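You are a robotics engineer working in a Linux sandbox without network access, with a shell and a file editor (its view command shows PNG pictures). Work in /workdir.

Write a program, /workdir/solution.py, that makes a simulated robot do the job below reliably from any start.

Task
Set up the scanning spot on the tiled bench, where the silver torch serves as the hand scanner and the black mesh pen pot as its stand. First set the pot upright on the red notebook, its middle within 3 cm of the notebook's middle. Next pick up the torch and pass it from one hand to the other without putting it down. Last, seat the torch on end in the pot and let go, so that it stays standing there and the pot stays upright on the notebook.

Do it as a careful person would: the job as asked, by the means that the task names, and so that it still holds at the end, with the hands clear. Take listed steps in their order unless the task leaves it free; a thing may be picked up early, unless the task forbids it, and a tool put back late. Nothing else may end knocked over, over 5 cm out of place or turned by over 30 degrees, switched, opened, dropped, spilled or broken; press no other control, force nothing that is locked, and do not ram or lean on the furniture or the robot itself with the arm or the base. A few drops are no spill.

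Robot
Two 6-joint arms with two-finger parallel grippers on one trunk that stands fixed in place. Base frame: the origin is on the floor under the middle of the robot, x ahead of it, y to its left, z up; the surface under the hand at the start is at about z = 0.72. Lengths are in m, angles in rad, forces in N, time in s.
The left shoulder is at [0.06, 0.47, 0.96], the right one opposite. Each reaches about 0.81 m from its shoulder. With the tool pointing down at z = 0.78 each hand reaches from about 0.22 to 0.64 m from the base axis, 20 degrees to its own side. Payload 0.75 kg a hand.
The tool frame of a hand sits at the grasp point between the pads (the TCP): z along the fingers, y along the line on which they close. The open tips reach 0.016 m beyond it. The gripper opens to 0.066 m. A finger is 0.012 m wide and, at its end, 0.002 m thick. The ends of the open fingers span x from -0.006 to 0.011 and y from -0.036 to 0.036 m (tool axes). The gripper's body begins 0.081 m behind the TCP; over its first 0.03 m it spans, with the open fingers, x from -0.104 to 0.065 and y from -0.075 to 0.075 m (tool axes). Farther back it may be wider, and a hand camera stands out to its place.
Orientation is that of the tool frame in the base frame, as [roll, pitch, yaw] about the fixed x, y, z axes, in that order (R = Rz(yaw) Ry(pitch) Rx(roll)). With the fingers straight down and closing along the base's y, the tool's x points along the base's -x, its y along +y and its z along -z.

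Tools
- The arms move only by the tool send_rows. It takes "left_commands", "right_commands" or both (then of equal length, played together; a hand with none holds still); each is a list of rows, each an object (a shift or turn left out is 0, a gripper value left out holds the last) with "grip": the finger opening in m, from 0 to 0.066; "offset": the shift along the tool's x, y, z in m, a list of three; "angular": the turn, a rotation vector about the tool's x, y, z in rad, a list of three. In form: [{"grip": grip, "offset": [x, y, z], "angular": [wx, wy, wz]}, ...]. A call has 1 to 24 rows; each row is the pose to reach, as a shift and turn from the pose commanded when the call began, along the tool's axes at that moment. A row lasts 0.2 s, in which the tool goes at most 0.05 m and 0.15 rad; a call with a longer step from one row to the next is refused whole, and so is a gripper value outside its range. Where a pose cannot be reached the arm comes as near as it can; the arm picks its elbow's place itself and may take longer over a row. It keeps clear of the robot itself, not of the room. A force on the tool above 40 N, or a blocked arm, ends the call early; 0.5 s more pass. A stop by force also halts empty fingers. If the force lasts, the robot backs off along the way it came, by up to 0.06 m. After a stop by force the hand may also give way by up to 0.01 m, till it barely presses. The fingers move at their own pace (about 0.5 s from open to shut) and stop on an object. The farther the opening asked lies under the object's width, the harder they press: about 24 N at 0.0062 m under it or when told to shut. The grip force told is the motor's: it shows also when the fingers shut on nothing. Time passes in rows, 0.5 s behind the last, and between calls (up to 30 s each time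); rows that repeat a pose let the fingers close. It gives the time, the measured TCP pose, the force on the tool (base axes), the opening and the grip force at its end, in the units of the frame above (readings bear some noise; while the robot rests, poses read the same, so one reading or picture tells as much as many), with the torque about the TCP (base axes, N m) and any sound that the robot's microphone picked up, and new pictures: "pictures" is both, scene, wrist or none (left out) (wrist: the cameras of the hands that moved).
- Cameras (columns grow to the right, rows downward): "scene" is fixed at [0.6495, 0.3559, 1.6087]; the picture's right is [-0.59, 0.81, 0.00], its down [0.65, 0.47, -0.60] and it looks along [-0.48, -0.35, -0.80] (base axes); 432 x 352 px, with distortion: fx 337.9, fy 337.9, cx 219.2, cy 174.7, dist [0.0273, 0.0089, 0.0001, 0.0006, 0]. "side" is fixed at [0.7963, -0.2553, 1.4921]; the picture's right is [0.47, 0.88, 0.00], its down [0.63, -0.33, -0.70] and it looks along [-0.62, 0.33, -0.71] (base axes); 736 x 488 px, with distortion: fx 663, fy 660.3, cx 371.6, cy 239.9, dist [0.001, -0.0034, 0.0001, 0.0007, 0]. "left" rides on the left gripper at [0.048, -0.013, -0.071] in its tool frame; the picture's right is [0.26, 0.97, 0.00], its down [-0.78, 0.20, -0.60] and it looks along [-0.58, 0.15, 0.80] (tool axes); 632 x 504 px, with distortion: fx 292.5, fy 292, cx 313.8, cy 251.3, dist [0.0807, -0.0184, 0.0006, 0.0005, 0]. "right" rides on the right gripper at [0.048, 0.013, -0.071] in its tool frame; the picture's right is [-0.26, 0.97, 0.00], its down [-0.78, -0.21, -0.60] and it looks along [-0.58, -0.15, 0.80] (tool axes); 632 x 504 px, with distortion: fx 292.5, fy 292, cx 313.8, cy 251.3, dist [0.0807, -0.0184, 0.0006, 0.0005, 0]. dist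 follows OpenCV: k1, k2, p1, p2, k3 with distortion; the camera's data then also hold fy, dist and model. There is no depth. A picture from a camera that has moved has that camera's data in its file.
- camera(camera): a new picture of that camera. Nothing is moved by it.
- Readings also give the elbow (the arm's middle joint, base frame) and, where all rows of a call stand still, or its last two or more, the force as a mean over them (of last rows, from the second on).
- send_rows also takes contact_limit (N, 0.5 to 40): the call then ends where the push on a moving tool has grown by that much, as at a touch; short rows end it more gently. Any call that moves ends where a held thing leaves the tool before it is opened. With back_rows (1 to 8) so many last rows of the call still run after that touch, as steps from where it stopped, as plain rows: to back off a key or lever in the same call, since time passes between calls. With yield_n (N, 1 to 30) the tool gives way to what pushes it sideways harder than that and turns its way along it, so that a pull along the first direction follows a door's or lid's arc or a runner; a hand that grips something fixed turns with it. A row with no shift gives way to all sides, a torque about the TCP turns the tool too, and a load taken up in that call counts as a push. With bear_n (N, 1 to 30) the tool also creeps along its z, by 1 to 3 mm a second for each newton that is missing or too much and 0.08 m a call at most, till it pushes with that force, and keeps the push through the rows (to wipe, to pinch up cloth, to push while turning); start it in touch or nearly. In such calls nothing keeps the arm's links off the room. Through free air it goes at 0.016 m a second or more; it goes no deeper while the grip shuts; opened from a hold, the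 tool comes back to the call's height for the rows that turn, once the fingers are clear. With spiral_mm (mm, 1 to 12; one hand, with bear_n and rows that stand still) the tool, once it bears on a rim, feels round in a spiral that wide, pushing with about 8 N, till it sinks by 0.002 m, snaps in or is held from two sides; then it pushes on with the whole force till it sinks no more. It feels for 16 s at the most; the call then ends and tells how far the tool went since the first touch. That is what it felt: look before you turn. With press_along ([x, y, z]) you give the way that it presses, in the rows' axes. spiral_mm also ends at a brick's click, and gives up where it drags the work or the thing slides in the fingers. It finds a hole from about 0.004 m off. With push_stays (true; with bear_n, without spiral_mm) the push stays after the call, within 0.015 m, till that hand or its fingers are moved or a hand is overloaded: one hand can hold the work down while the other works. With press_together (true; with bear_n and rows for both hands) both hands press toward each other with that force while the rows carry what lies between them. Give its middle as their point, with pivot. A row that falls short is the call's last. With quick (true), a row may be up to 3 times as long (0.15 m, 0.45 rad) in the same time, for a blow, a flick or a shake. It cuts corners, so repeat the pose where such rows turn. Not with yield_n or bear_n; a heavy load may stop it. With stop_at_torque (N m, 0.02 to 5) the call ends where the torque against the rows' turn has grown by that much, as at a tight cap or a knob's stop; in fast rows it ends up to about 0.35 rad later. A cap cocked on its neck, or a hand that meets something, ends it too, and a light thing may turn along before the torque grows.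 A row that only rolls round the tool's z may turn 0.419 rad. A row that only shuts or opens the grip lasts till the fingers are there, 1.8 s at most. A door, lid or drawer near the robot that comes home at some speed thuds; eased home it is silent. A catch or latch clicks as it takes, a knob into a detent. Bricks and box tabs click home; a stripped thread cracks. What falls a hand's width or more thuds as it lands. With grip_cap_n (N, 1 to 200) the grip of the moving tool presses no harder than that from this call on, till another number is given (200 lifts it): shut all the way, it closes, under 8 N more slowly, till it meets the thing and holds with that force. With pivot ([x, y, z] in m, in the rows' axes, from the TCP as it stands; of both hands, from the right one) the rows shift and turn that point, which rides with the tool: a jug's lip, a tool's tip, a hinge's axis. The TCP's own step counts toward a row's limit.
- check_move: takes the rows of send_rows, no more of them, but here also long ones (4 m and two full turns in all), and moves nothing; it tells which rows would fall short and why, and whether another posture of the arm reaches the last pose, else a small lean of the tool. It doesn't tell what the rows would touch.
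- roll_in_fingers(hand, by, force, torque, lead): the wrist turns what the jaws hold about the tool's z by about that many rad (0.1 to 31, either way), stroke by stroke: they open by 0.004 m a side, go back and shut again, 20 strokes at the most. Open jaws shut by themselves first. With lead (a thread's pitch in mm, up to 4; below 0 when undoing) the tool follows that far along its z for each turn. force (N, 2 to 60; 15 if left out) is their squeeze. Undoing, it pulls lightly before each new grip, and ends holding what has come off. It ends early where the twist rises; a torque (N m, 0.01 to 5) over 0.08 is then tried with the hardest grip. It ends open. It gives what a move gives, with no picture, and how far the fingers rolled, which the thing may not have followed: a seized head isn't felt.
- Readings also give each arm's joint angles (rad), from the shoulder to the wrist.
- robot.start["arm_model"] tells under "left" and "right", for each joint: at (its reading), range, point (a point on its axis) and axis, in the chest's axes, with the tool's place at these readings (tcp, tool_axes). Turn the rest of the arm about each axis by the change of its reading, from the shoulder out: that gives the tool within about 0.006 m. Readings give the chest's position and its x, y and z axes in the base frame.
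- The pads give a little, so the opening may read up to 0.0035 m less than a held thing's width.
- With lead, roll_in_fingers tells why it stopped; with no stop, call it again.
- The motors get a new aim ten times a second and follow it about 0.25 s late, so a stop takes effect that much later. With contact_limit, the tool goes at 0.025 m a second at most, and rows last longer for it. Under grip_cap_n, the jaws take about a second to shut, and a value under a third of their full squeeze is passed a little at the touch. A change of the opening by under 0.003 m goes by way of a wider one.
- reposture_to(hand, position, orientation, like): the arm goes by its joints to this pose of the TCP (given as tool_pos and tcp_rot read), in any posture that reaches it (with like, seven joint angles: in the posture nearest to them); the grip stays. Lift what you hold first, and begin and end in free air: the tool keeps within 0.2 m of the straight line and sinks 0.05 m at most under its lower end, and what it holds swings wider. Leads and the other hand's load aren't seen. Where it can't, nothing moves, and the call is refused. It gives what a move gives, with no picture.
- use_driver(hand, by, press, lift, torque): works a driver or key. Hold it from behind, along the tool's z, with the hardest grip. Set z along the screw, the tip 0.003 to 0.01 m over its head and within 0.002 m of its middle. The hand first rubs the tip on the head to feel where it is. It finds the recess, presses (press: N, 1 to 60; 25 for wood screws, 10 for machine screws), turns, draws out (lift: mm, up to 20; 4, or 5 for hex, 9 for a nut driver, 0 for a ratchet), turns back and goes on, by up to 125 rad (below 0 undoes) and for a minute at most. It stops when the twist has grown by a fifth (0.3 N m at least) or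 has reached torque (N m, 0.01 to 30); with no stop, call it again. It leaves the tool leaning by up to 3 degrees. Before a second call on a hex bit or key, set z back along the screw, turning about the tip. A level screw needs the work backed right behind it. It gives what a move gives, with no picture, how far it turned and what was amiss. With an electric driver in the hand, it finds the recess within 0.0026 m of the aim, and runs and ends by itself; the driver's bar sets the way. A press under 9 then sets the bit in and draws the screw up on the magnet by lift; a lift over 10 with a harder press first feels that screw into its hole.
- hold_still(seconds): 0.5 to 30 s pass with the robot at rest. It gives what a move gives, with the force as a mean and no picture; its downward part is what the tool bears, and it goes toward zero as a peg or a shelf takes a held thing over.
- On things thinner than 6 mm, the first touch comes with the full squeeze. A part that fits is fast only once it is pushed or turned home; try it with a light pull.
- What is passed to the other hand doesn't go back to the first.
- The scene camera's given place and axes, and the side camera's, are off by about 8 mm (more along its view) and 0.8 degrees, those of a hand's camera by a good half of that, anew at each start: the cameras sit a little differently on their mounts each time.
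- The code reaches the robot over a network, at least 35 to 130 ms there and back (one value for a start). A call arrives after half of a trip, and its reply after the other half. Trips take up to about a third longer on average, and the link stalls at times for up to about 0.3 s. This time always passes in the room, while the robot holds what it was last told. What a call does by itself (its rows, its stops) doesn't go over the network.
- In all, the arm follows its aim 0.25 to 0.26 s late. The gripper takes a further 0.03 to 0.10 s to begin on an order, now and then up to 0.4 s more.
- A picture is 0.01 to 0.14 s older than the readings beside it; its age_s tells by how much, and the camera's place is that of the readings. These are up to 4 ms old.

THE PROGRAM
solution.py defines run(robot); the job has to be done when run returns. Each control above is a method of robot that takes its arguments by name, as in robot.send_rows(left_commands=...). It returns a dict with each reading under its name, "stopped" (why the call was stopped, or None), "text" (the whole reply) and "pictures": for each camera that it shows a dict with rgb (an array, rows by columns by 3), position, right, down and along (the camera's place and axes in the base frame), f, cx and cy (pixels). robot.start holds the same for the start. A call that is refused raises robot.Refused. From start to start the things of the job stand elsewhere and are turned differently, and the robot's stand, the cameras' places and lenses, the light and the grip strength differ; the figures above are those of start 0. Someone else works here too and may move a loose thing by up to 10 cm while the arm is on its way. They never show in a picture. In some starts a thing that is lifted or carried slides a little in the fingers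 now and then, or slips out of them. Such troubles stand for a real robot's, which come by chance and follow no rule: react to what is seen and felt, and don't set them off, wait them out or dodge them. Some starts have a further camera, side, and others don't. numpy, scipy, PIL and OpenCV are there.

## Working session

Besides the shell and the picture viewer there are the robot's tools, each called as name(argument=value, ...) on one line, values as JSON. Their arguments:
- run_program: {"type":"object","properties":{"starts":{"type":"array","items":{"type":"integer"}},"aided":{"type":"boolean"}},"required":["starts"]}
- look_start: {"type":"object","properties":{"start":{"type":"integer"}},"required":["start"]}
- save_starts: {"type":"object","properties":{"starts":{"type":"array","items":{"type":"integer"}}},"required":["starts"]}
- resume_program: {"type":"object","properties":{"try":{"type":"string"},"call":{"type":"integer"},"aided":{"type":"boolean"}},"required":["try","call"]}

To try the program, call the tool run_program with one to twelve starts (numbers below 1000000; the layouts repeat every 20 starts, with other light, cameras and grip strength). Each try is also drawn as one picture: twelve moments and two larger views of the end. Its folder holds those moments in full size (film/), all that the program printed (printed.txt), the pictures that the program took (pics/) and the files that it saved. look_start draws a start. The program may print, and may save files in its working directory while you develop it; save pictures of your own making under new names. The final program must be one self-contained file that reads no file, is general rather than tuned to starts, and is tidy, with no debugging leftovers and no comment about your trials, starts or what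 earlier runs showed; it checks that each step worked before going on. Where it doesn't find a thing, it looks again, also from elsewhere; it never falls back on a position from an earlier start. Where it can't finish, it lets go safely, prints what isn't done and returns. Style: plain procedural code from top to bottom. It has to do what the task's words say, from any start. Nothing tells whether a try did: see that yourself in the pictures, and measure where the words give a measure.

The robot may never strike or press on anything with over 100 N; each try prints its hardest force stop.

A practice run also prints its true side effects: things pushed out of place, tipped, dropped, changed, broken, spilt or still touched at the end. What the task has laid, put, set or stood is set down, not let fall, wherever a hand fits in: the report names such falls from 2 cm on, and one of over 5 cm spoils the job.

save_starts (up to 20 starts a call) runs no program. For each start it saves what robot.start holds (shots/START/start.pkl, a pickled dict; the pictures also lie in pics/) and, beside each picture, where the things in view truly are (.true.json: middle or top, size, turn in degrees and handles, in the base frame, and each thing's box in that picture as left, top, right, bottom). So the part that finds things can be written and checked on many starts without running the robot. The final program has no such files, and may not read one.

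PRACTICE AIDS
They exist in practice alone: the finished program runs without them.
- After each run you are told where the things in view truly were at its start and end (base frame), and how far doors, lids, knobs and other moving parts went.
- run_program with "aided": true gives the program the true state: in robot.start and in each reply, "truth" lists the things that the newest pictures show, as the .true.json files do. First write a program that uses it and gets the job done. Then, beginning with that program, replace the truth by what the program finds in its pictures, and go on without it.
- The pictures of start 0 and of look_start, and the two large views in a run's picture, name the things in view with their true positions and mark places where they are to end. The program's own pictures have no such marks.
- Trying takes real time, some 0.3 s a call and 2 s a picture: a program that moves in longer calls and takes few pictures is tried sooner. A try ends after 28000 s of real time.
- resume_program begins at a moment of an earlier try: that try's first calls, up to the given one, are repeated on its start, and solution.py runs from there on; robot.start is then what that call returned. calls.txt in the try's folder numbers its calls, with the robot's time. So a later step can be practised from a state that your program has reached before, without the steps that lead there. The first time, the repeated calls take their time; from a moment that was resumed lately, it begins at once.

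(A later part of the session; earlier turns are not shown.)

```bash
cd /workdir && cat src/c_job.py
```

```text
# ---------------------------------------------------------------- looking about

def require(condition, complaint):
    if not condition:
        raise RuntimeError(complaint)


def look(robot, camera):
    view = prepare(robot.camera(camera=camera)["pictures"][camera], camera if camera in SIDE else None)
    view["place"] += lens_shift.get(camera, np.zeros(3)) @ view["axes"]
    return view


def pot_post(height=POT_HEIGHT):
    """The pot, once it is found, as a list of posts to keep clear of."""
    return [(places["pot"], POT_RADIUS, BOOK_Z + height)] if "pot" in places else []


def parked(hand):
    return np.abs(joints(hand) - rest_posture(hand)).max() < 0.15


def park(robot, hand):
    if not parked(hand):
        travel(robot, hand, rest_posture(hand), pot_post(TORCH_LENGTH))


def look_at(robot, hand, target, distance, steep, turn=0):
    """A view of a point from a posture that leaves the other arm room to rise."""
    posts, other = pot_post(TORCH_LENGTH), joints(OTHER[hand])
    goal = view_posture(hand, target, distance, steep, turn, posts, [other, other - [0, 0.2, 0, 0, 0, 0]])
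    travel(robot, hand, goal, posts)
    return look(robot, hand)


def likeliest(things, view, spot, radius):
    """The pose of whichever thing is best seen resting near a spot, and by how much its score is enough."""
    fits = {thing: fit_resting(thing, view, at_height(spot, RESTING_Z[thing]), radius) for thing in things}
    return ranked((pose, score - SURE[thing]) for thing, (pose, score) in fits.items())[0]


def find(robot, *things):
    """Find one of the things with a hand's camera: where the fixed cameras suggest, else all over the bench."""
    views = [look(robot, camera) for camera in robot.start["pictures"] if camera not in SIDE]
    hints = [pose[:3] for pose, _ in ranked(likeliest(things, view, SURVEY.mean(0), 0.6) for view in views)]
    found = []
    for spot in [*hints, *SURVEY[np.argsort(norm(SURVEY - hints[0]))]]:
        spot = at_height(spot, RESTING_Z[things[0]])
        hand = "left" if spot[1] > 0 else "right"
        park(robot, OTHER[hand])
        found.append(likeliest(things, look_at(robot, hand, spot, 0.35, 1.15), spot, 0.22))
        pose, margin = ranked(found)[0]
        if margin > 0.05:
            break
    require(margin > 0, f"the {things[0]} is not to be seen")
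    return pose


def pot_offset(robot, eye):
    """How far the pot's foot is from the notebook's middle; None where they cannot both be seen."""
    foot = places["pot"]
    for turn in (0, 0.5, -0.5):
        view = look_at(robot, eye, foot, 0.39, 0.95, turn)
        book, book_score = fit_resting("notebook", view, foot, 0.16)
        pot, pot_score = fit_near("pot", [view], np.r_[foot + POT_HEIGHT / 2 * UP, UP], [0.03, 0.03, 0.012], 0.15)
        if book_score > SURE["notebook"] and pot_score > SURE["pot"]:
            rays = np.array([pot[:3] - POT_HEIGHT / 2 * pot[3:], book[:3]]) - view["place"]
            return (rays[0] / rays[0, 2] - rays[1] / rays[1, 2]) * (BOOK_Z - view["place"][2])
    return None


def look_by_pot(robot, eye):
    """A view whose camera is set right by the upright pot in it, and where the pot seemed to stand."""
    view, middle = look(robot, eye), places["pot"] + POT_HEIGHT / 2 * UP
    pot, score = fit_resting("pot", view, middle, 0.13)
    require(score > SURE["pot"] and norm(pot[:3] - middle) < 0.06, "the pot is not to be seen where it was set")
    level = turn_onto(pot[3:], UP)
    view.update(place=middle + level @ (view["place"] - pot[:3]), axes=view["axes"] @ level.T)
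    return view, at_height(pot[:3], BOOK_Z)


# ---------------------------------------------------------------- gripping

def holds(hand, thing):
    least, most = HELD_WIDTH[thing]
    return least < readings[hand + "_grip_width"] < most and readings[hand + "_gripper_force"] > 2


def in_hand(hand, pose):
    """A thing's pose in the tool frame: its hold."""
    pos, rot = tool(hand)
    return np.r_[(pose[:3] - pos) @ rot, pose[3:] @ rot]


def in_room(hand, held):
    pos, rot = tool(hand)
    return np.r_[pos + rot @ held[:3], rot @ held[3:]]


def torch_balls(pose):
    return np.c_[pose[:3] + TORCH_BALLS[:, :1] * pose[3:], TORCH_BALLS[:, 1]]


def line_up(robot, hand, thing, pose, grasp):
    """Bring the open fingers up to a resting thing by their own camera; gives its pose as last seen."""
    unmoved = norm(pose[:3] - places.get("aim", 0)) < 0.02
    places["aim"] = pose[:3]
    pos, rot = grasp(pose)
    q, strain = inverse(hand, pos, rot)
    ready, _ = inverse(hand, pos - 0.08 * rot[:, 2] + 0.04 * UP, rot, q)
    travel(robot, hand, ready, pot_post())
    for back, leeway in [(0.085, 0.065)] + [(0.065, 0.045)] * 3:
        settle(robot, hand, pos - back * rot[:, 2], rot, within=0.006)
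        view = look(robot, hand)
        seen, score = ranked([fit_resting(thing, view, at_height(pose[:3], RESTING_Z[thing]), 0.12),
                              fit_near(thing, [view], pose, [0.02, 0.02, 0.008], 0.06, shiny=thing == "torch")])[0]
        change = norm(seen[:3] - pose[:3])
        require(score > SEEN_AGAIN and change < leeway and seen[3:] @ pose[3:] > 0.95,
                f"the {thing} is not where it was")
        pose = seen
        pos, rot = grasp(pose)
        require(unmoved or norm(pose[:3] - places["aim"]) < 0.03 or inverse(hand, pos, rot)[1] < strain + 5,
                f"the {thing} is too far off for this grasp")
        if back < 0.08 and change < 0.012:
            break
    return pose


def touch_down(robot, hand):
    """Lower the tool gently until it, or what it holds, bears on something."""
    for _ in range(7):
        pos, rot = tool(hand)
        if send(robot, hand, [{}] * 8, bear_n=3, press_along=list(-UP @ rot)) or pos[2] - tool(hand)[0][2] < 0.003:
            break


def grip(robot, hand, thing):
    set_grip(robot, hand, 0)
    if not holds(hand, thing):
        set_grip(robot, hand, OPEN)
        raise RuntimeError(f"the {hand} hand has missed the {thing}")


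def withdraw(robot, hand):
    """Draw an empty hand back along its fingers and open it."""
    pos, rot = tool(hand)
    slide(robot, hand, pos - 0.075 * rot[:, 2] + 0.01 * UP)
    if readings[hand + "_grip_width"] < OPEN - 0.005:
        set_grip(robot, hand, OPEN)


# ---------------------------------------------------------------- the pot

def find_pot(robot):
    """Find the pot and note its place; after the first time it may have fallen over."""
    pot = find(robot, *POTS) if "pot" in places else find(robot, "pot")
    places["pot"] = at_height(pot[:3], BOOK_Z)
    places.setdefault("pot at first", places["pot"])
    return pot


def fallen(pot):
    return pot[5] < 0.5


def pinch(hand, pot, side, lean, yaw):
    """Tool poses that pinch the pot's wall at its mouth."""
    rot = about("z", bearing(hand, pot[:3]) + yaw) @ about("y", np.pi - lean)
    if fallen(pot):
        rot = turn_onto(UP, pot[3:]) @ rot
    rim = pot[:3] + (POT_HEIGHT / 2 - 0.003) * pot[3:] + (POT_RADIUS - 0.002) * side[..., None] * rot[..., 1]
    return rim - turned(rot, np.array([0.003, 0, -0.012])), rot


def plan_pinch(hand, ends):
    """The cost and the side, lean and yaw of the pinch that serves best at both ends of the pot's way."""
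    choices = grid([1, -1], np.radians(np.arange(0, 46, 5)), np.radians(np.arange(-90, 91, 10)))
    cost = 8 * choices[:, 1] ** 2 + 0.2 * choices[:, 2] ** 2
    for pot in ends:
        q, strain = inverse(hand, *pinch(hand, pot, *choices.T))
        cost = cost + strain + crowding(room(arm_balls(hand, q), BENCH_Z + 0.04), 0.025)
    return cost.min(), hand, choices[cost.argmin()]


def lift_pot(robot, hand, rot, height):
    """Raise the pinched pot, drawing it in a little so that a stretched arm can follow."""
    pos, _ = tool(hand)
    settle(robot, hand, pos + height * UP + 0.01 * unit(at_height(SHOULDER[hand] - pos, 0)), rot, 0.01, 0.008)
    require(holds(hand, "pot"), "the pot has slipped from the fingers")
    require(tool(hand)[0][2] > pos[2] + height - 0.022, "the pot does not come up")


def carry_pot(robot, hand, pot, goal, choice):
    """Pinch the pot, carry it low to the notebook and put it right there under the other hand's camera."""
    pot = line_up(robot, hand, "pot", pot, lambda pose: pinch(hand, pose, *choice))
    pos, rot = pinch(hand, pot, *choice)
    settle(robot, hand, pos + 0.05 * UP, rot, within=0.004)
    slide(robot, hand, pos + 0.005 * UP, rot, 0.01)
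    settle(robot, hand, pos, rot, within=0.005)
    grip(robot, hand, "pot")
    shallow = max(tool(hand)[0][2] - pos[2], 0)
    lift_pot(robot, hand, rot, 0.045)
    pos, rot = pinch(hand, goal, *choice)
    pos, foot = pos + shallow * UP, at_height(goal[:3] - pos, 0)
    for tries_left in (2, 1, 0):
        settle(robot, hand, pos + 0.03 * UP, rot, within=0.005)
        require(holds(hand, "pot"), "the pot has slipped from the fingers")
        slide(robot, hand, pos + 0.012 * UP, rot, 0.006)
        touch_down(robot, hand)
        places["pot"] = at_height(tool(hand)[0] + foot, BOOK_Z)
        offset = pot_offset(robot, OTHER[hand])
        if offset is None or norm(offset) < 0.014 or not tries_left:
            break
        if norm(offset) > 0.03:
            park(robot, OTHER[hand])
        pos = tool(hand)[0] - offset
        lift_pot(robot, hand, rot, 0.03)
    release_pot(robot, hand)


def release_pot(robot, hand):
    """Open the fingers no wider than the pot allows and lift them out of it."""
    set_grip(robot, hand, 0.05)
    pos, rot = tool(hand)
    slide(robot, hand, pos + 0.06 * UP - 0.045 * rot[:, 2])
    set_grip(robot, hand, OPEN)


def plan_righting(hand, pot, stood):
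    """The cost of standing a fallen pot up, the pinch that takes it, and the posture that sets it down."""
    yaws = np.radians(np.arange(0, 360, 10))
    choices = grid([1, -1], np.radians(np.arange(-50, 51, 5)), yaws).reshape(-1, len(yaws), 3)
    costs = []
    for pose in (pot, stood):
        q, strain = inverse(hand, *pinch(hand, pose, *np.moveaxis(choices, -1, 0)))
        costs.append(strain + crowding(room(arm_balls(hand, q, FINGER_BALLS), BENCH_Z), 0.03) + choices[..., 1] ** 2)
    total = costs[0].min(1) + costs[1].min(1)
    best = total.argmin()
    return total[best], hand, choices[best, costs[0][best].argmin()], q[best, costs[1][best].argmin()]


def right_pot(robot, pot, stands):
    """Pinch the fallen pot and set it down in whichever of the upright poses is easiest to reach."""
    cost, hand, choice, q = min(plan_righting(hand, pot, stood) for hand in SIDE for stood in stands)
    require(cost < 40, "the fallen pot is out of reach")
    park(robot, OTHER[hand])
    pot = line_up(robot, hand, "fallen pot", pot, lambda pose: pinch(hand, pose, *choice))
    pos, rot = pinch(hand, pot, *choice)
    settle(robot, hand, pos - 0.045 * rot[:, 2], rot, within=0.005)
    settle(robot, hand, pos, rot, 0.01, 0.005)
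    grip(robot, hand, "pot")
    held = in_hand(hand, pot)
    slide(robot, hand, pos + 0.1 * UP)
    require(holds(hand, "pot"), "the pot has slipped from the fingers")
    _, _, pos, rot = forward(hand, q)
    travel(robot, hand, inverse(hand, pos + 0.06 * UP, rot, q)[0], load=[np.r_[held[:3], POT_HEIGHT / 2]])
    require(holds(hand, "pot"), "the pot has slipped from the fingers")
    settle(robot, hand, pos + 0.02 * UP, rot, 0.01, 0.008)
    touch_down(robot, hand)
    places["pot"] = at_height(in_room(hand, held)[:3], BOOK_Z)
    release_pot(robot, hand)


def pot_is_set(robot, eye, within=0.02):
    """Whether the pot is seen upright on the middle of the notebook."""
    park(robot, OTHER[eye])
    offset = pot_offset(robot, eye)
    return offset is not None and norm(offset) < within


def set_pot(robot):
    """Stand the pot on the middle of the notebook, unless it is there already."""
    goal = np.r_[at_height(find(robot, "notebook")[:3], BOOK_Z + POT_HEIGHT / 2), UP]
    pot = find_pot(robot)
    if fallen(pot):
        right_pot(robot, pot, [goal, np.r_[at_height(places["pot at first"], RESTING_Z["pot"]), UP]])
        pot = find_pot(robot)
        require(not fallen(pot), "the pot still lies on its side")
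    pot = np.r_[at_height(pot[:3], RESTING_Z["pot"]), UP]
    cost, hand, choice = min(plan_pinch(hand, (pot, goal)) for hand in SIDE)
    if norm(pot - goal) < 0.06 and pot_is_set(robot, hand):
        return
    require(cost < 40, "the pot or the notebook is out of reach")
    park(robot, OTHER[hand])
    carry_pot(robot, hand, pot, goal, choice)
    require(pot_is_set(robot, OTHER[hand]), "the pot is not on the middle of the notebook")


# ---------------------------------------------------------------- the torch

def clasp(torch, along, flip, lean, roll):
    """Tool poses that take a lying torch from above, at a place along its axis."""
    rot = about("z", np.arctan2(torch[4], torch[3]) + flip) @ about("x", roll) @ about("y", np.pi - lean)
    return torch[:3] + along[..., None] * torch[3:], rot


def plan_clasp(hand, torch, along):
    """The cost and the parameters of the best grasp near a place along the torch."""
    choices = grid(along + np.array([0, 0.006, -0.01, -0.02]) * np.sign(along), [0, np.pi],
                   np.radians(np.arange(-50, 51, 5)), np.radians(np.arange(-25, 26, 5)))
    q, cost = inverse(hand, *clasp(torch, *choices.T))
    balls, body = arm_balls(hand, q), torch_balls(torch)
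    cost = cost + 100 * np.abs(choices[:, 0] - along) + 3 * choices[:, 2] ** 2 + 20 * choices[:, 3] ** 2
    cost = cost + 0.5 * (choices[:, 1] == 0) + crowding(room(balls, BENCH_Z, pot_post()), 0.02)
    cost = cost + crowding(gap_between((balls[0][:, :3], balls[1][:3]), (body[:, :3], body[:, 3])), 0.008)
    return cost.min(), hand, choices[cost.argmin()]


def pick_torch(robot, taker):
    """Pick up the torch, by its tail where the hand that it was passed to has lost it; gives hand and hold."""
    torch = find(robot, "torch")
    torch[2], torch[5] = TORCH_Z, TORCH_SLOPE
    places["torch"] = torch[:3]
    cost, hand, choice = plan_clasp(taker, torch, -0.045) if taker else (np.inf, None, None)
    if cost > 15:
        cost, hand, choice = min(plan_clasp(hand, torch, 0.009) for hand in SIDE if hand != taker)
    require(cost < 60, "the torch is out of reach")
    park(robot, OTHER[hand])
    torch = line_up(robot, hand, "torch", torch, lambda pose: clasp(pose, *choice))
    pos, rot = clasp(torch, *choice)
    settle(robot, hand, pos - 0.04 * rot[:, 2], rot, within=0.005)
    slide(robot, hand, pos + 0.014 * UP, rot, 0.01)
    set_grip(robot, hand, 0.04)  # Close by the torch the fingertips miss what lies beside it.
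    touch_down(robot, hand)
    slide(robot, hand, tool(hand)[0] + 0.012 * UP)  # The soft arm hardly rises by this; it unloads the fingertips.
    grip(robot, hand, "torch")
    held = in_hand(hand, torch) * [1, 0, 1, 1, 0, 1]
    slide(robot, hand, pos + 0.15 * UP - 0.04 * rot[:, 2])
    require(holds(hand, "torch"), "the torch has slipped from the fingers")
    return hand, held


def upright(held, heading):
    """Tool axes that hold the torch head down with the fingers pointing along a heading."""
    up = -unit(held[3:])
    left = unit(np.cross(up, [0, 0, 1]))
    return about("z", heading) @ np.array([np.cross(left, up), left, up])


def tail_hold(pitch):
    """The torch in a hand that has it by the tail, with the fingers pitched towards its head."""
    return np.outer([TAIL_GRIP, 1], [np.cos(pitch), 0, np.sin(pitch)]).ravel()


def plan_seat(hand, held, like=None):
    """The cost and tool pose of standing the torch in the pot, and the posture for hovering above that."""
    rot = upright(held, bearing(hand, places["pot"]) + np.radians(np.arange(-60, 61, 2)))
    pos = places["pot"] + SEATED * UP - turned(rot, held[:3])
    q, cost = inverse(hand, pos, rot)
    above, strain = inverse(hand, pos + HOVER * UP, rot, q)
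    gap = room(arm_balls(hand, q), BENCH_Z + 0.06, pot_post())
    cost = cost + strain + 0.3 * norm(q - above) ** 2 + crowding(gap, 0.02)
    if like is not None:
        cost = cost + 20 * norm(rot[..., 2] - like[:, 2]) ** 2
    best = cost.argmin()
    return cost[best], pos[best], rot[best], above[best]


def peering(pos, rot, back):
    """A tool position drawn back from a hold on the tail, and lowered so that its camera sees more of the torch."""
    return pos + rot @ [0.8 * (back - 0.04), 0, -back]


def plan_pass(giver, held, taken):
    """Tool poses of the two hands on the upright torch, over the free bench beside the notebook."""
    taker = OTHER[giver]
    spot = places["pot"] + 0.17 * unit(places["pot at first"] - places["pot"])

    def poses(x):
        tilt = about("x", x[..., 3]) @ about("y", x[..., 4])
        rots = tilt @ upright(held, x[..., 5]), tilt @ upright(taken, x[..., 6])
        return [(x[..., :3] - turned(rot, hold[:3]), rot) for rot, hold in zip(rots, (held, taken))]

    def score(x):
        cost = 40 * norm((x[:, :3] - spot)[:, :2]) ** 2 + 3 * x[:, 2] + 2 * norm(x[:, 3:5]) ** 2
        arms = []
        for hand, hold, (pos, rot) in zip((giver, taker), (held, taken), poses(x)):
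            q, strain = inverse(hand, pos, rot)
            drawn_back = peering(pos, rot, 0.14) if hand == taker else pos - 0.08 * rot[..., 2]
            back, back_strain = inverse(hand, drawn_back, rot, q)
            gap = np.minimum(room(arm_balls(hand, q, torch_balls(hold)), BENCH_Z + 0.04, pot_post()),
                             room(arm_balls(hand, back), BENCH_Z + 0.06, pot_post()))
            cost = cost + strain + back_strain + crowding(gap, 0.07)
            arms.append(arm_balls(hand, q))
        return -cost - crowding(gap_between(*arms), 0.05)

    guesses = [np.r_[at_height(spot, BENCH_Z + 0.25), 0, 0, k * np.pi / 2, bearing(taker, spot)] for k in range(4)]
    plans = [climb(score, guess, [0.05, 0.05, 0.04, 0.3, 0.3, 0.6, 0.4], 14, 400) for guess in guesses]
    return poses(ranked(plans)[0][0])


def pass_torch(robot, giver, held):
    """Offer the torch head down and take it by the tail with the other hand; gives the new hold."""
    taker = OTHER[giver]
    pitches = np.radians(np.arange(5, 46, 5))
    taken = tail_hold(min(pitches, key=lambda pitch: plan_seat(taker, tail_hold(pitch))[0] + 3 * (pitch - 0.4) ** 2))
    offer, (pos, rot) = plan_pass(giver, held, taken)
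    park(robot, taker)
    travel(robot, giver, inverse(giver, *offer)[0], pot_post(), torch_balls(held))
    require(holds(giver, "torch"), "the torch has slipped from the fingers")
    settle(robot, giver, *offer, within=0.008)
    torch = in_room(giver, held)
    ready, _ = inverse(taker, peering(pos, rot, 0.15), rot, inverse(taker, pos, rot)[0])
    travel(robot, taker, ready, pot_post() + [(torch[:3], 0.03, torch[2] + 0.09)])
    for back, doubt, enough in ((0.14, 0.02, 0.37), (0.08, 0.008, UNSEEN), (0.045, 0.005, UNSEEN)):
        settle(robot, taker, peering(pos, rot, back), rot, within=0.005)
        require(holds(giver, "torch"), "the torch has slipped from the fingers")
        torch, score = fit_near("torch", [look(robot, taker)], torch, doubt, 7 * doubt)
        require(score > enough, "the torch is not to be seen in the hand that offers it")
        rot = turn_onto(rot @ taken[3:], torch[3:]) @ rot
        pos = torch[:3] - rot @ taken[:3]
    settle(robot, taker, pos + 0.003 * rot[:, 2], rot, 0.012)
    require(norm(tool(taker)[0] - pos) < 0.012, "the other hand does not get to the torch")
    grip(robot, taker, "torch")
    set_grip(robot, giver, OPEN)
    withdraw(robot, giver)
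    require(holds(taker, "torch"), "the other hand has not kept hold of the torch")
    return taken


def seat_torch(robot, hand, held):
    """Lower the torch into the pot, watched by the other hand's camera, and let go once it stands."""
    eye, column = OTHER[hand], pot_post(HOVER + TORCH_LENGTH)
    _, pos, rot, above = plan_seat(hand, held)

    def watch(turn):
        target = places["pot"] + 0.07 * UP
        return view_posture(eye, target, 0.27, 0.9, RNG.normal(turn, 0.08), column, [joints(hand), above])

    travel(robot, eye, watch(-0.5 * SIDE[eye]), pot_post() + [(tool(hand)[0], 0.03, tool(hand)[0][2] + 0.04)])
    require(holds(hand, "torch"), "the torch has slipped from the fingers")
    travel(robot, hand, inverse(hand, pos + (HOVER + 0.03) * UP, rot, above)[0], pot_post(), torch_balls(held))
    require(holds(hand, "torch"), "the torch has slipped from the fingers")
    settle(robot, hand, pos + HOVER * UP, rot, within=0.005)
    first, _ = look_by_pot(robot, eye)
    travel(robot, eye, watch(0.5 * SIDE[eye]), column)
    second, foot = look_by_pot(robot, eye)
    torch, score = fit_near("torch", [first, second], in_room(hand, held), 0.018, 0.12)
    require(holds(hand, "torch"), "the torch has slipped from the fingers")
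    require(score > 0.28, "the torch is not to be seen over the pot")
    _, pos, rot, _ = plan_seat(hand, in_hand(hand, torch), rot)
    settle(robot, hand, pos + (POT_HEIGHT + 0.018) * UP, rot, 0.01)
    require(norm((tool(hand)[0] - pos)[:2]) < 0.009, "the torch does not get over the pot")
    require(norm(look_by_pot(robot, eye)[1] - foot) < 0.015, "the pot is not where it was")
    for height in (POT_HEIGHT - 0.025, 0.012):
        require(not slide(robot, hand, pos + height * UP, rot, 0.008), "the torch does not go into the pot")
    touch_down(robot, hand)
    require(tool(hand)[0][2] < pos[2] + 0.035, "the torch does not go into the pot")
    set_grip(robot, hand, OPEN)
    withdraw(robot, hand)
    park(robot, hand)


def torch_stands(robot, eye):
    """Whether the torch is seen to stand on end in the pot."""
    foot = places["pot"]
    park(robot, OTHER[eye])
    for turn in (0.5, 0, -0.5):
        view = look_at(robot, eye, foot + 0.07 * UP, 0.29, 0.9, turn * SIDE[eye])
        pot, pot_score = fit_resting("pot", view, foot + POT_HEIGHT / 2 * UP, 0.1)
        standing = np.r_[pot[:3] + (SEATED - POT_HEIGHT / 2) * pot[3:], -pot[3:]]
        torch, score = fit_near("torch", [view], standing, 0.008, 0.12, shiny=True)
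        if pot_score > SURE["pot"] and score > 0.24 and norm(torch[:3] - standing[:3]) < 0.025:
            return True
    return False


def lay_down(robot, hand, held):
    """Lay the held torch on a free place of the bench and let go."""
    rot = about("z", np.radians(np.arange(0, 360, 15))) @ about("y", np.pi / 2) @ upright(held, 0.0)
    spots = at_height(np.array([places["torch"], places["pot at first"]]), TORCH_Z)
    q, cost = inverse(hand, spots[:, None] - turned(rot, held[:3]), rot)
    q = q.reshape(-1, 6)[np.argmin(cost + crowding(room(arm_balls(hand, q), BENCH_Z, pot_post()), 0.02))]
    _, _, pos, rot = forward(hand, q)
    park(robot, OTHER[hand])
    travel(robot, hand, inverse(hand, pos + 0.12 * UP, rot, q)[0], pot_post(), torch_balls(held))
    slide(robot, hand, pos + 0.02 * UP, rot)
    touch_down(robot, hand)
    set_grip(robot, hand, OPEN)
    withdraw(robot, hand)


# ---------------------------------------------------------------- the job

def stand_back(robot):
    """After a mishap, set a held pot down, draw the empty hands back and lift a held torch clear of the pot."""
    for hand in sorted(SIDE, key=lambda hand: holds(hand, "torch")):
        pos, rot = tool(hand)
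        if holds(hand, "torch"):
            settle(robot, hand, at_height(pos, max(pos[2], BOOK_Z + HOVER + SEATED + TAIL_GRIP)), rot, 0.01, 0.015)
        elif holds(hand, "pot"):
            touch_down(robot, hand)
            release_pot(robot, hand)
        elif not parked(hand):
            withdraw(robot, hand)


def run(robot):
    """Work through the steps; after a mishap, go on from what the hands hold and the cameras show."""
    readings.update(robot.start)
    places.clear()
    lens_shift.update({hand: fit_lens(robot.start["pictures"][hand], hand) for hand in SIDE})
    hand = held = taker = None
    undone, mishaps = STEPS, 0
    for _ in range(14):
        try:
            if hand and holds(hand, "torch") and mishaps >= 3:
                lay_down(robot, hand, held)
            if not (hand and holds(hand, "torch")):
                if taker and torch_stands(robot, OTHER[taker]):
                    undone = [] if pot_is_set(robot, OTHER[taker], 0.03) else STEPS[:1]
                    break
                undone = STEPS
                set_pot(robot)
                undone = STEPS[1:]
                hand, held = pick_torch(robot, taker)
                mishaps = 0
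            if hand != taker:
                held = pass_torch(robot, hand, held)
                hand = taker = OTHER[hand]
            undone = STEPS[2:]
            seat_torch(robot, hand, held)
        except (RuntimeError, robot.Refused) as mishap:
            print(f"Trying again: {mishap}.")
            mishaps += 1
            stand_back(robot)
    if hand and holds(hand, "torch"):
        lay_down(robot, hand, held)
    for hand in SIDE:
        park(robot, hand)
    print("Not done: " + "; ".join(undone) + "." if undone else "Done.")
```

```bash
cd /workdir && cat build.sh src/d_log.py ed.py mont.py show.sh; ls; ls runs/045_start156/pics | grep png | tr '\n' ' '; head -5 runs/045_start156/calls.txt
```

```text
#!/bin/sh
cd /workdir
if [ "$1" = final ]; then cat src/a_motion.py src/b_vision.py src/c_job.py | grep -v '# DEBUG' > solution.py
else cat src/a_motion.py src/b_vision.py src/c_job.py src/d_log.py $1 > solution.py; fi
python -m py_compile solution.py && wc -l solution.py


# ================================================================ development logging (not part of the final program)
import pickle,sys,inspect,traceback,time as _time
LOG=[];TR={}
def _where():
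    return '>'.join(f'{f.function}' for f in reversed(inspect.stack(0)[2:]) if f.function in _STEPS)
_STEPS={'find','pot_offset','look_by_pot','line_up','touch_down','grip','withdraw','set_pot','pick_torch','pass_torch','seat_torch','torch_stands','park','travel','settle','lay_down','right_pot','carry_pot','look_at'}
def _tr():
    return ' '.join(f"{n[0] if n!='pen pot' else 'p'}{np.round(np.array(t['centre'])*1000).astype(int)}t{t['tilt']}" for n,t in TR.items() if n in('pen pot','torch'))
class _Robot:
    def __init__(s,r): s.r=r;s.start=r.start;s.Refused=r.Refused;s.note(r.start)
    def note(s,r):
        for t in r.get('truth') or []: TR[t['name']]=t
    def camera(s,camera):
        r=s.r.camera(camera=camera);s.note(r);p=dict(r['pictures'][camera]);p['png']=cv2.imencode('.png',p.pop('rgb'))[1]
        LOG.append(dict(tag=_where(),cam=camera,pic=p,fits=[],readings={**{k:v for k,v in readings.items() if k not in('pictures','text','arm_model')},'truth':list(TR.values())}))
        return r
    def said(s,r,h,kind):
        s.note(r);print(f"{r['time']:6.1f} {_where():42s} {kind} {h[0]} {np.round(np.array(r[h+'_tool_pos'])*1000).astype(int)} g{r[h+'_grip_width']*1000:.1f} F{np.round(r[h+'_contact_force']).astype(int)} {_tr()}", 'STOP '+r['stopped'] if r['stopped'] else '')
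        for l in r['text'].split('\n'):
            if l and not l.startswith(('left','right','chest','time','stops so far')) and not(r['stopped'] and r['stopped'][:30] in l): print('TEXT',l[:200])
        return r
    def send_rows(s,**k): return s.said(s.r.send_rows(**k),'left' if 'left_commands' in k else 'right','rows')
    def reposture_to(s,**k): return s.said(s.r.reposture_to(**k),k['hand'],'repo')
_fit=fit
def fit(thing,views,*a,**k):
    p,sc=_fit(thing,views,*a,**k);t=TR.get({'pot':'pen pot'}.get(thing,thing))
    LOG[-1]['fits'].append((thing,p.copy(),sc,views[-1]['place'],views[-1]['axes']))
    print(f"   FIT #{len(LOG)-1} {LOG[-1]['cam']} {LOG[-1]['tag']} {thing} {sc:.2f} {np.round(p[:3]*1000).astype(int)} {p[3:].round(2)}",'err '+str(np.round((p[:3]-t['centre'])*1000).astype(int)) if t else '')
    return p,sc
def _tell(f):
    def g(*a,**k):
        r=f(*a,**k)
        if f.__name__=='plan_seat':
            if inspect.stack(0)[1].function!='<lambda>': print('   PLAN seat',round(r[0],2),r[3].round(2),'held',a[1].round(3))
        else: print('   PLAN',f.__name__,[np.round(x,3).tolist() if not isinstance(x,str) else x for x in r] if isinstance(r,tuple) else r)
        return r
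    return g
plan_righting,fit_lens,plan_pinch,plan_clasp,plan_seat,pot_offset=map(_tell,(plan_righting,fit_lens,plan_pinch,plan_clasp,plan_seat,pot_offset))
_run=run
def run(robot):
    np.set_printoptions(suppress=True,linewidth=200,precision=3);keep=sys.stdout;sys.stdout=open('out.txt','w',buffering=1)
    try: _run(_Robot(robot))
    except Exception: print('CRASH',traceback.format_exc()[-600:].replace('\n',' | '))
    finally:
        pickle.dump(LOG,open('log.pkl','wb'));sys.stdout=keep
        for l in open('out.txt'):
            if l[0] not in ' 0123456789r' or 'STOP' in l: print(l[:7]+l[l.index('STOP'):][:110].rstrip() if 'STOP' in l else l.rstrip()[:(9 if 'enough' in l else 600) if 'CRASH' in l else 140])
def sub(f,a,b):
    p='/workdir/src/'+f;s=open(p).read();assert s.count(a)==1,(s.count(a),a);open(p,'w').write(s.replace(a,b))
import sys,cv2,numpy as np
def mont(ims,cols,w,out,labels=None):
    hh=max(int(im.shape[0]*w/im.shape[1]) for im in ims)
    T=[]
    for i,im in enumerate(ims):
        im=cv2.resize(im,(w,int(im.shape[0]*w/im.shape[1])),interpolation=cv2.INTER_AREA if w<im.shape[1] else cv2.INTER_CUBIC)
        t=np.zeros((hh,w,3),np.uint8);t[:im.shape[0]]=im
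        if labels: cv2.putText(t,str(labels[i]),(5,18),0,0.55,(0,255,255),2)
        T.append(t)
    while len(T)%cols: T.append(np.zeros_like(T[0]))
    cv2.imwrite(out,np.vstack([np.hstack(T[i:i+cols]) for i in range(0,len(T),cols)]))
if __name__=='__main__':
    out,cols,w=sys.argv[1],int(sys.argv[2]),int(sys.argv[3])
    fs=sys.argv[4:]
    mont([cv2.imread(f) for f in fs],cols,w,out,['/'.join(f.split('/')[-3:]).replace('/pics','')[-34:] for f in fs])
#!/bin/sh
grep -v 'stops so far' /workdir/runs/$1/out.txt | sed 's/  */ /g; s/\[ /[/g; s/set_pot/SP/; s/pick_torch/PT/; s/pass_torch/PA/; s/seat_torch/ST/' | cut -c1-${2:-170}
__pycache__
build.sh
cand.py
dev.py
ed.py
kin.py
mont.py
pics
runs
shots
show.sh
sim.py
solution.py
solution_v1.py
solution_v2.py
solution_v3.py
solution_v4.py
src
src_bak_009
src_bak_017
src_v1
src_v2
src_v3
src_v4
start0
t1.py
t10.py
t11.py
t12.py
t13.py
t14.py
t15.py
t16.py
t17.py
t18.py
t19.py
t2.py
t20.py
t21.py
t22.py
t23.py
t24.py
t25.py
t3.py
t30.py
t31.py
t32.py
t33.py
t4.py
t5.py
t6.py
t7.py
t8.py
t9.py
v
vf.py
x_drop.py
x_edge.py
x_fail.py
x_lift.py
x_near.py
x_noside.py
x_tip.py
000_left.png 000_right.png 000_scene.png 000_side.png 001_scene.png 002_side.png 006_left.png 007_scene.png 008_side.png 012_right.png 016_right.png 019_right.png 022_scene.png 023_side.png 027_left.png 028_scene.png 029_side.png 033_right.png 037_right.png 039_right.png 056_left.png 070_left.png 077_left.png 078_scene.png 079_side.png 082_left.png 085_left.png 088_left.png 107_right.png 118_right.png 128_right.png 141_scene.png 142_side.png 145_left.png 146_scene.png 147_side.png 149_left.png 152_left.png 153_scene.png 154_side.png 156_left.png 158_left.png 160_left.png 163_left.png 165_left.png 167_left.png 170_right.png 173_right.png 175_right.png 177_right.png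 181_right.png 184_scene.png 185_side.png 188_left.png 189_scene.png 190_side.png 192_left.png 195_left.png 196_scene.png 197_side.png 199_left.png 201_left.png 203_left.png 205_left.png 208_left.png 210_left.png 213_right.png 215_right.png 217_right.png 220_right.png 223_right.png 225_scene.png 226_side.png 229_left.png 230_scene.png 231_side.png 233_left.png 235_left.png 236_scene.png 237_side.png 239_left.png 241_left.png 243_left.png 245_left.png 248_left.png 250_left.png 253_right.png 255_right.png 257_right.png 259_right.png 264_right.png 266_scene.png 267_side.png 270_left.png 271_scene.png 272_side.png 274_left.png 276_left.png 277_scene.png 278_side.png 280_left.png 282_left.png 284_left.png 286_left.png 288_left.png 291_left.png 294_right.png 296_right.png 298_right.png 300_right.png 304_right.png 306_scene.png 307_side.png 310_left.png 311_scene.png 312_side.png 314_left.png 316_left.png 317_scene.png 318_side.png 320_left.png 322_left.png 324_left.png 326_left.png 328_left.png 330_left.png 334_right.png 336_right.png 338_right.png 340_right.png 344_right.png 346_scene.png 347_side.png 350_left.png 351_scene.png 352_side.png 354_left.png 356_left.png 357_scene.png 358_side.png 360_left.png 362_left.png 364_left.png 366_left.png 368_left.png 370_left.png 373_right.png 375_right.png 378_right.png 380_right.png 384_right.png 386_scene.png 387_side.png 390_left.png 391_scene.png 392_side.png 394_left.png 396_left.png 397_scene.png 398_side.png 400_left.png 402_left.png 404_left.png 406_left.png 408_left.png 410_left.png 415_right.png 417_scene.png 418_side.png 421_left.png 422_scene.png 423_side.png 425_left.png 427_left.png 428_scene.png 429_side.png 431_left.png 433_left.png 435_left.png 437_left.png 439_left.png 441_left.png 445_right.png 447_scene.png 448_side.png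 451_left.png 452_scene.png 453_side.png 455_left.png 457_left.png 458_scene.png 459_side.png 461_left.png 463_left.png 465_left.png 467_left.png 469_left.png 471_left.png 475_right.png 477_scene.png 478_side.png 481_left.png 482_scene.png 483_side.png 485_left.png 487_left.png 488_scene.png 489_side.png 491_left.png 493_left.png 495_left.png 497_left.png 499_left.png 501_left.png 505_right.png 1 1.1 s camera
2 1.2 s camera
3 5.2 s reposture_to
4 7.0 s reposture_to
5 7.1 s camera
```

```bash
cd /workdir && P=runs/045_start156/pics && python mont.py v/m.png 3 520 $P/088_left.png $P/107_right.png $P/118_right.png $P/128_right.png $P/153_scene.png $P/154_side.png $P/156_left.png $P/158_left.png $P/160_left.png $P/163_left.png $P/177_right.png $P/181_right.png; cat $P/107_right.json; cat vf.py | head -40
```

```text
{"position": [0.2999, -0.2692, 0.8929], "right": [-0.9388, 0.1511, 0.3096], "down": [0.1625, -0.598, 0.7848], "along": [0.3037, 0.7871, 0.5369], "f": 292.5, "cx": 313.8, "cy": 251.3, "fy": 292.0, "dist": [0.0807, -0.0184, 0.0006, 0.0005, 0], "model": "radial", "age_s": 0.036}import sys;from dev import *
S=lib();ims=[];lab=[]
for a in sys.argv[1:]:
    run,idx=a.split(':');L=log(run)
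    for i in idx.split(','):
        e=L[int(i)];v=S.prepare(e['pic'],e['cam'] if e['cam'] in S.SIDE else None)
        if e['fits']: v['place'],v['axes']=e['fits'][-1][3:5]
        ims.append(draw(S,v,[(f[0],f[1]) for f in e['fits']],480,False)[40:440]);lab.append(f"{run[-7:]} {i} "+' '.join(f'{f[2]:.2f}' for f in e['fits']))
mont(ims,min(3,len(ims)),480,'v/a.png',lab)
```

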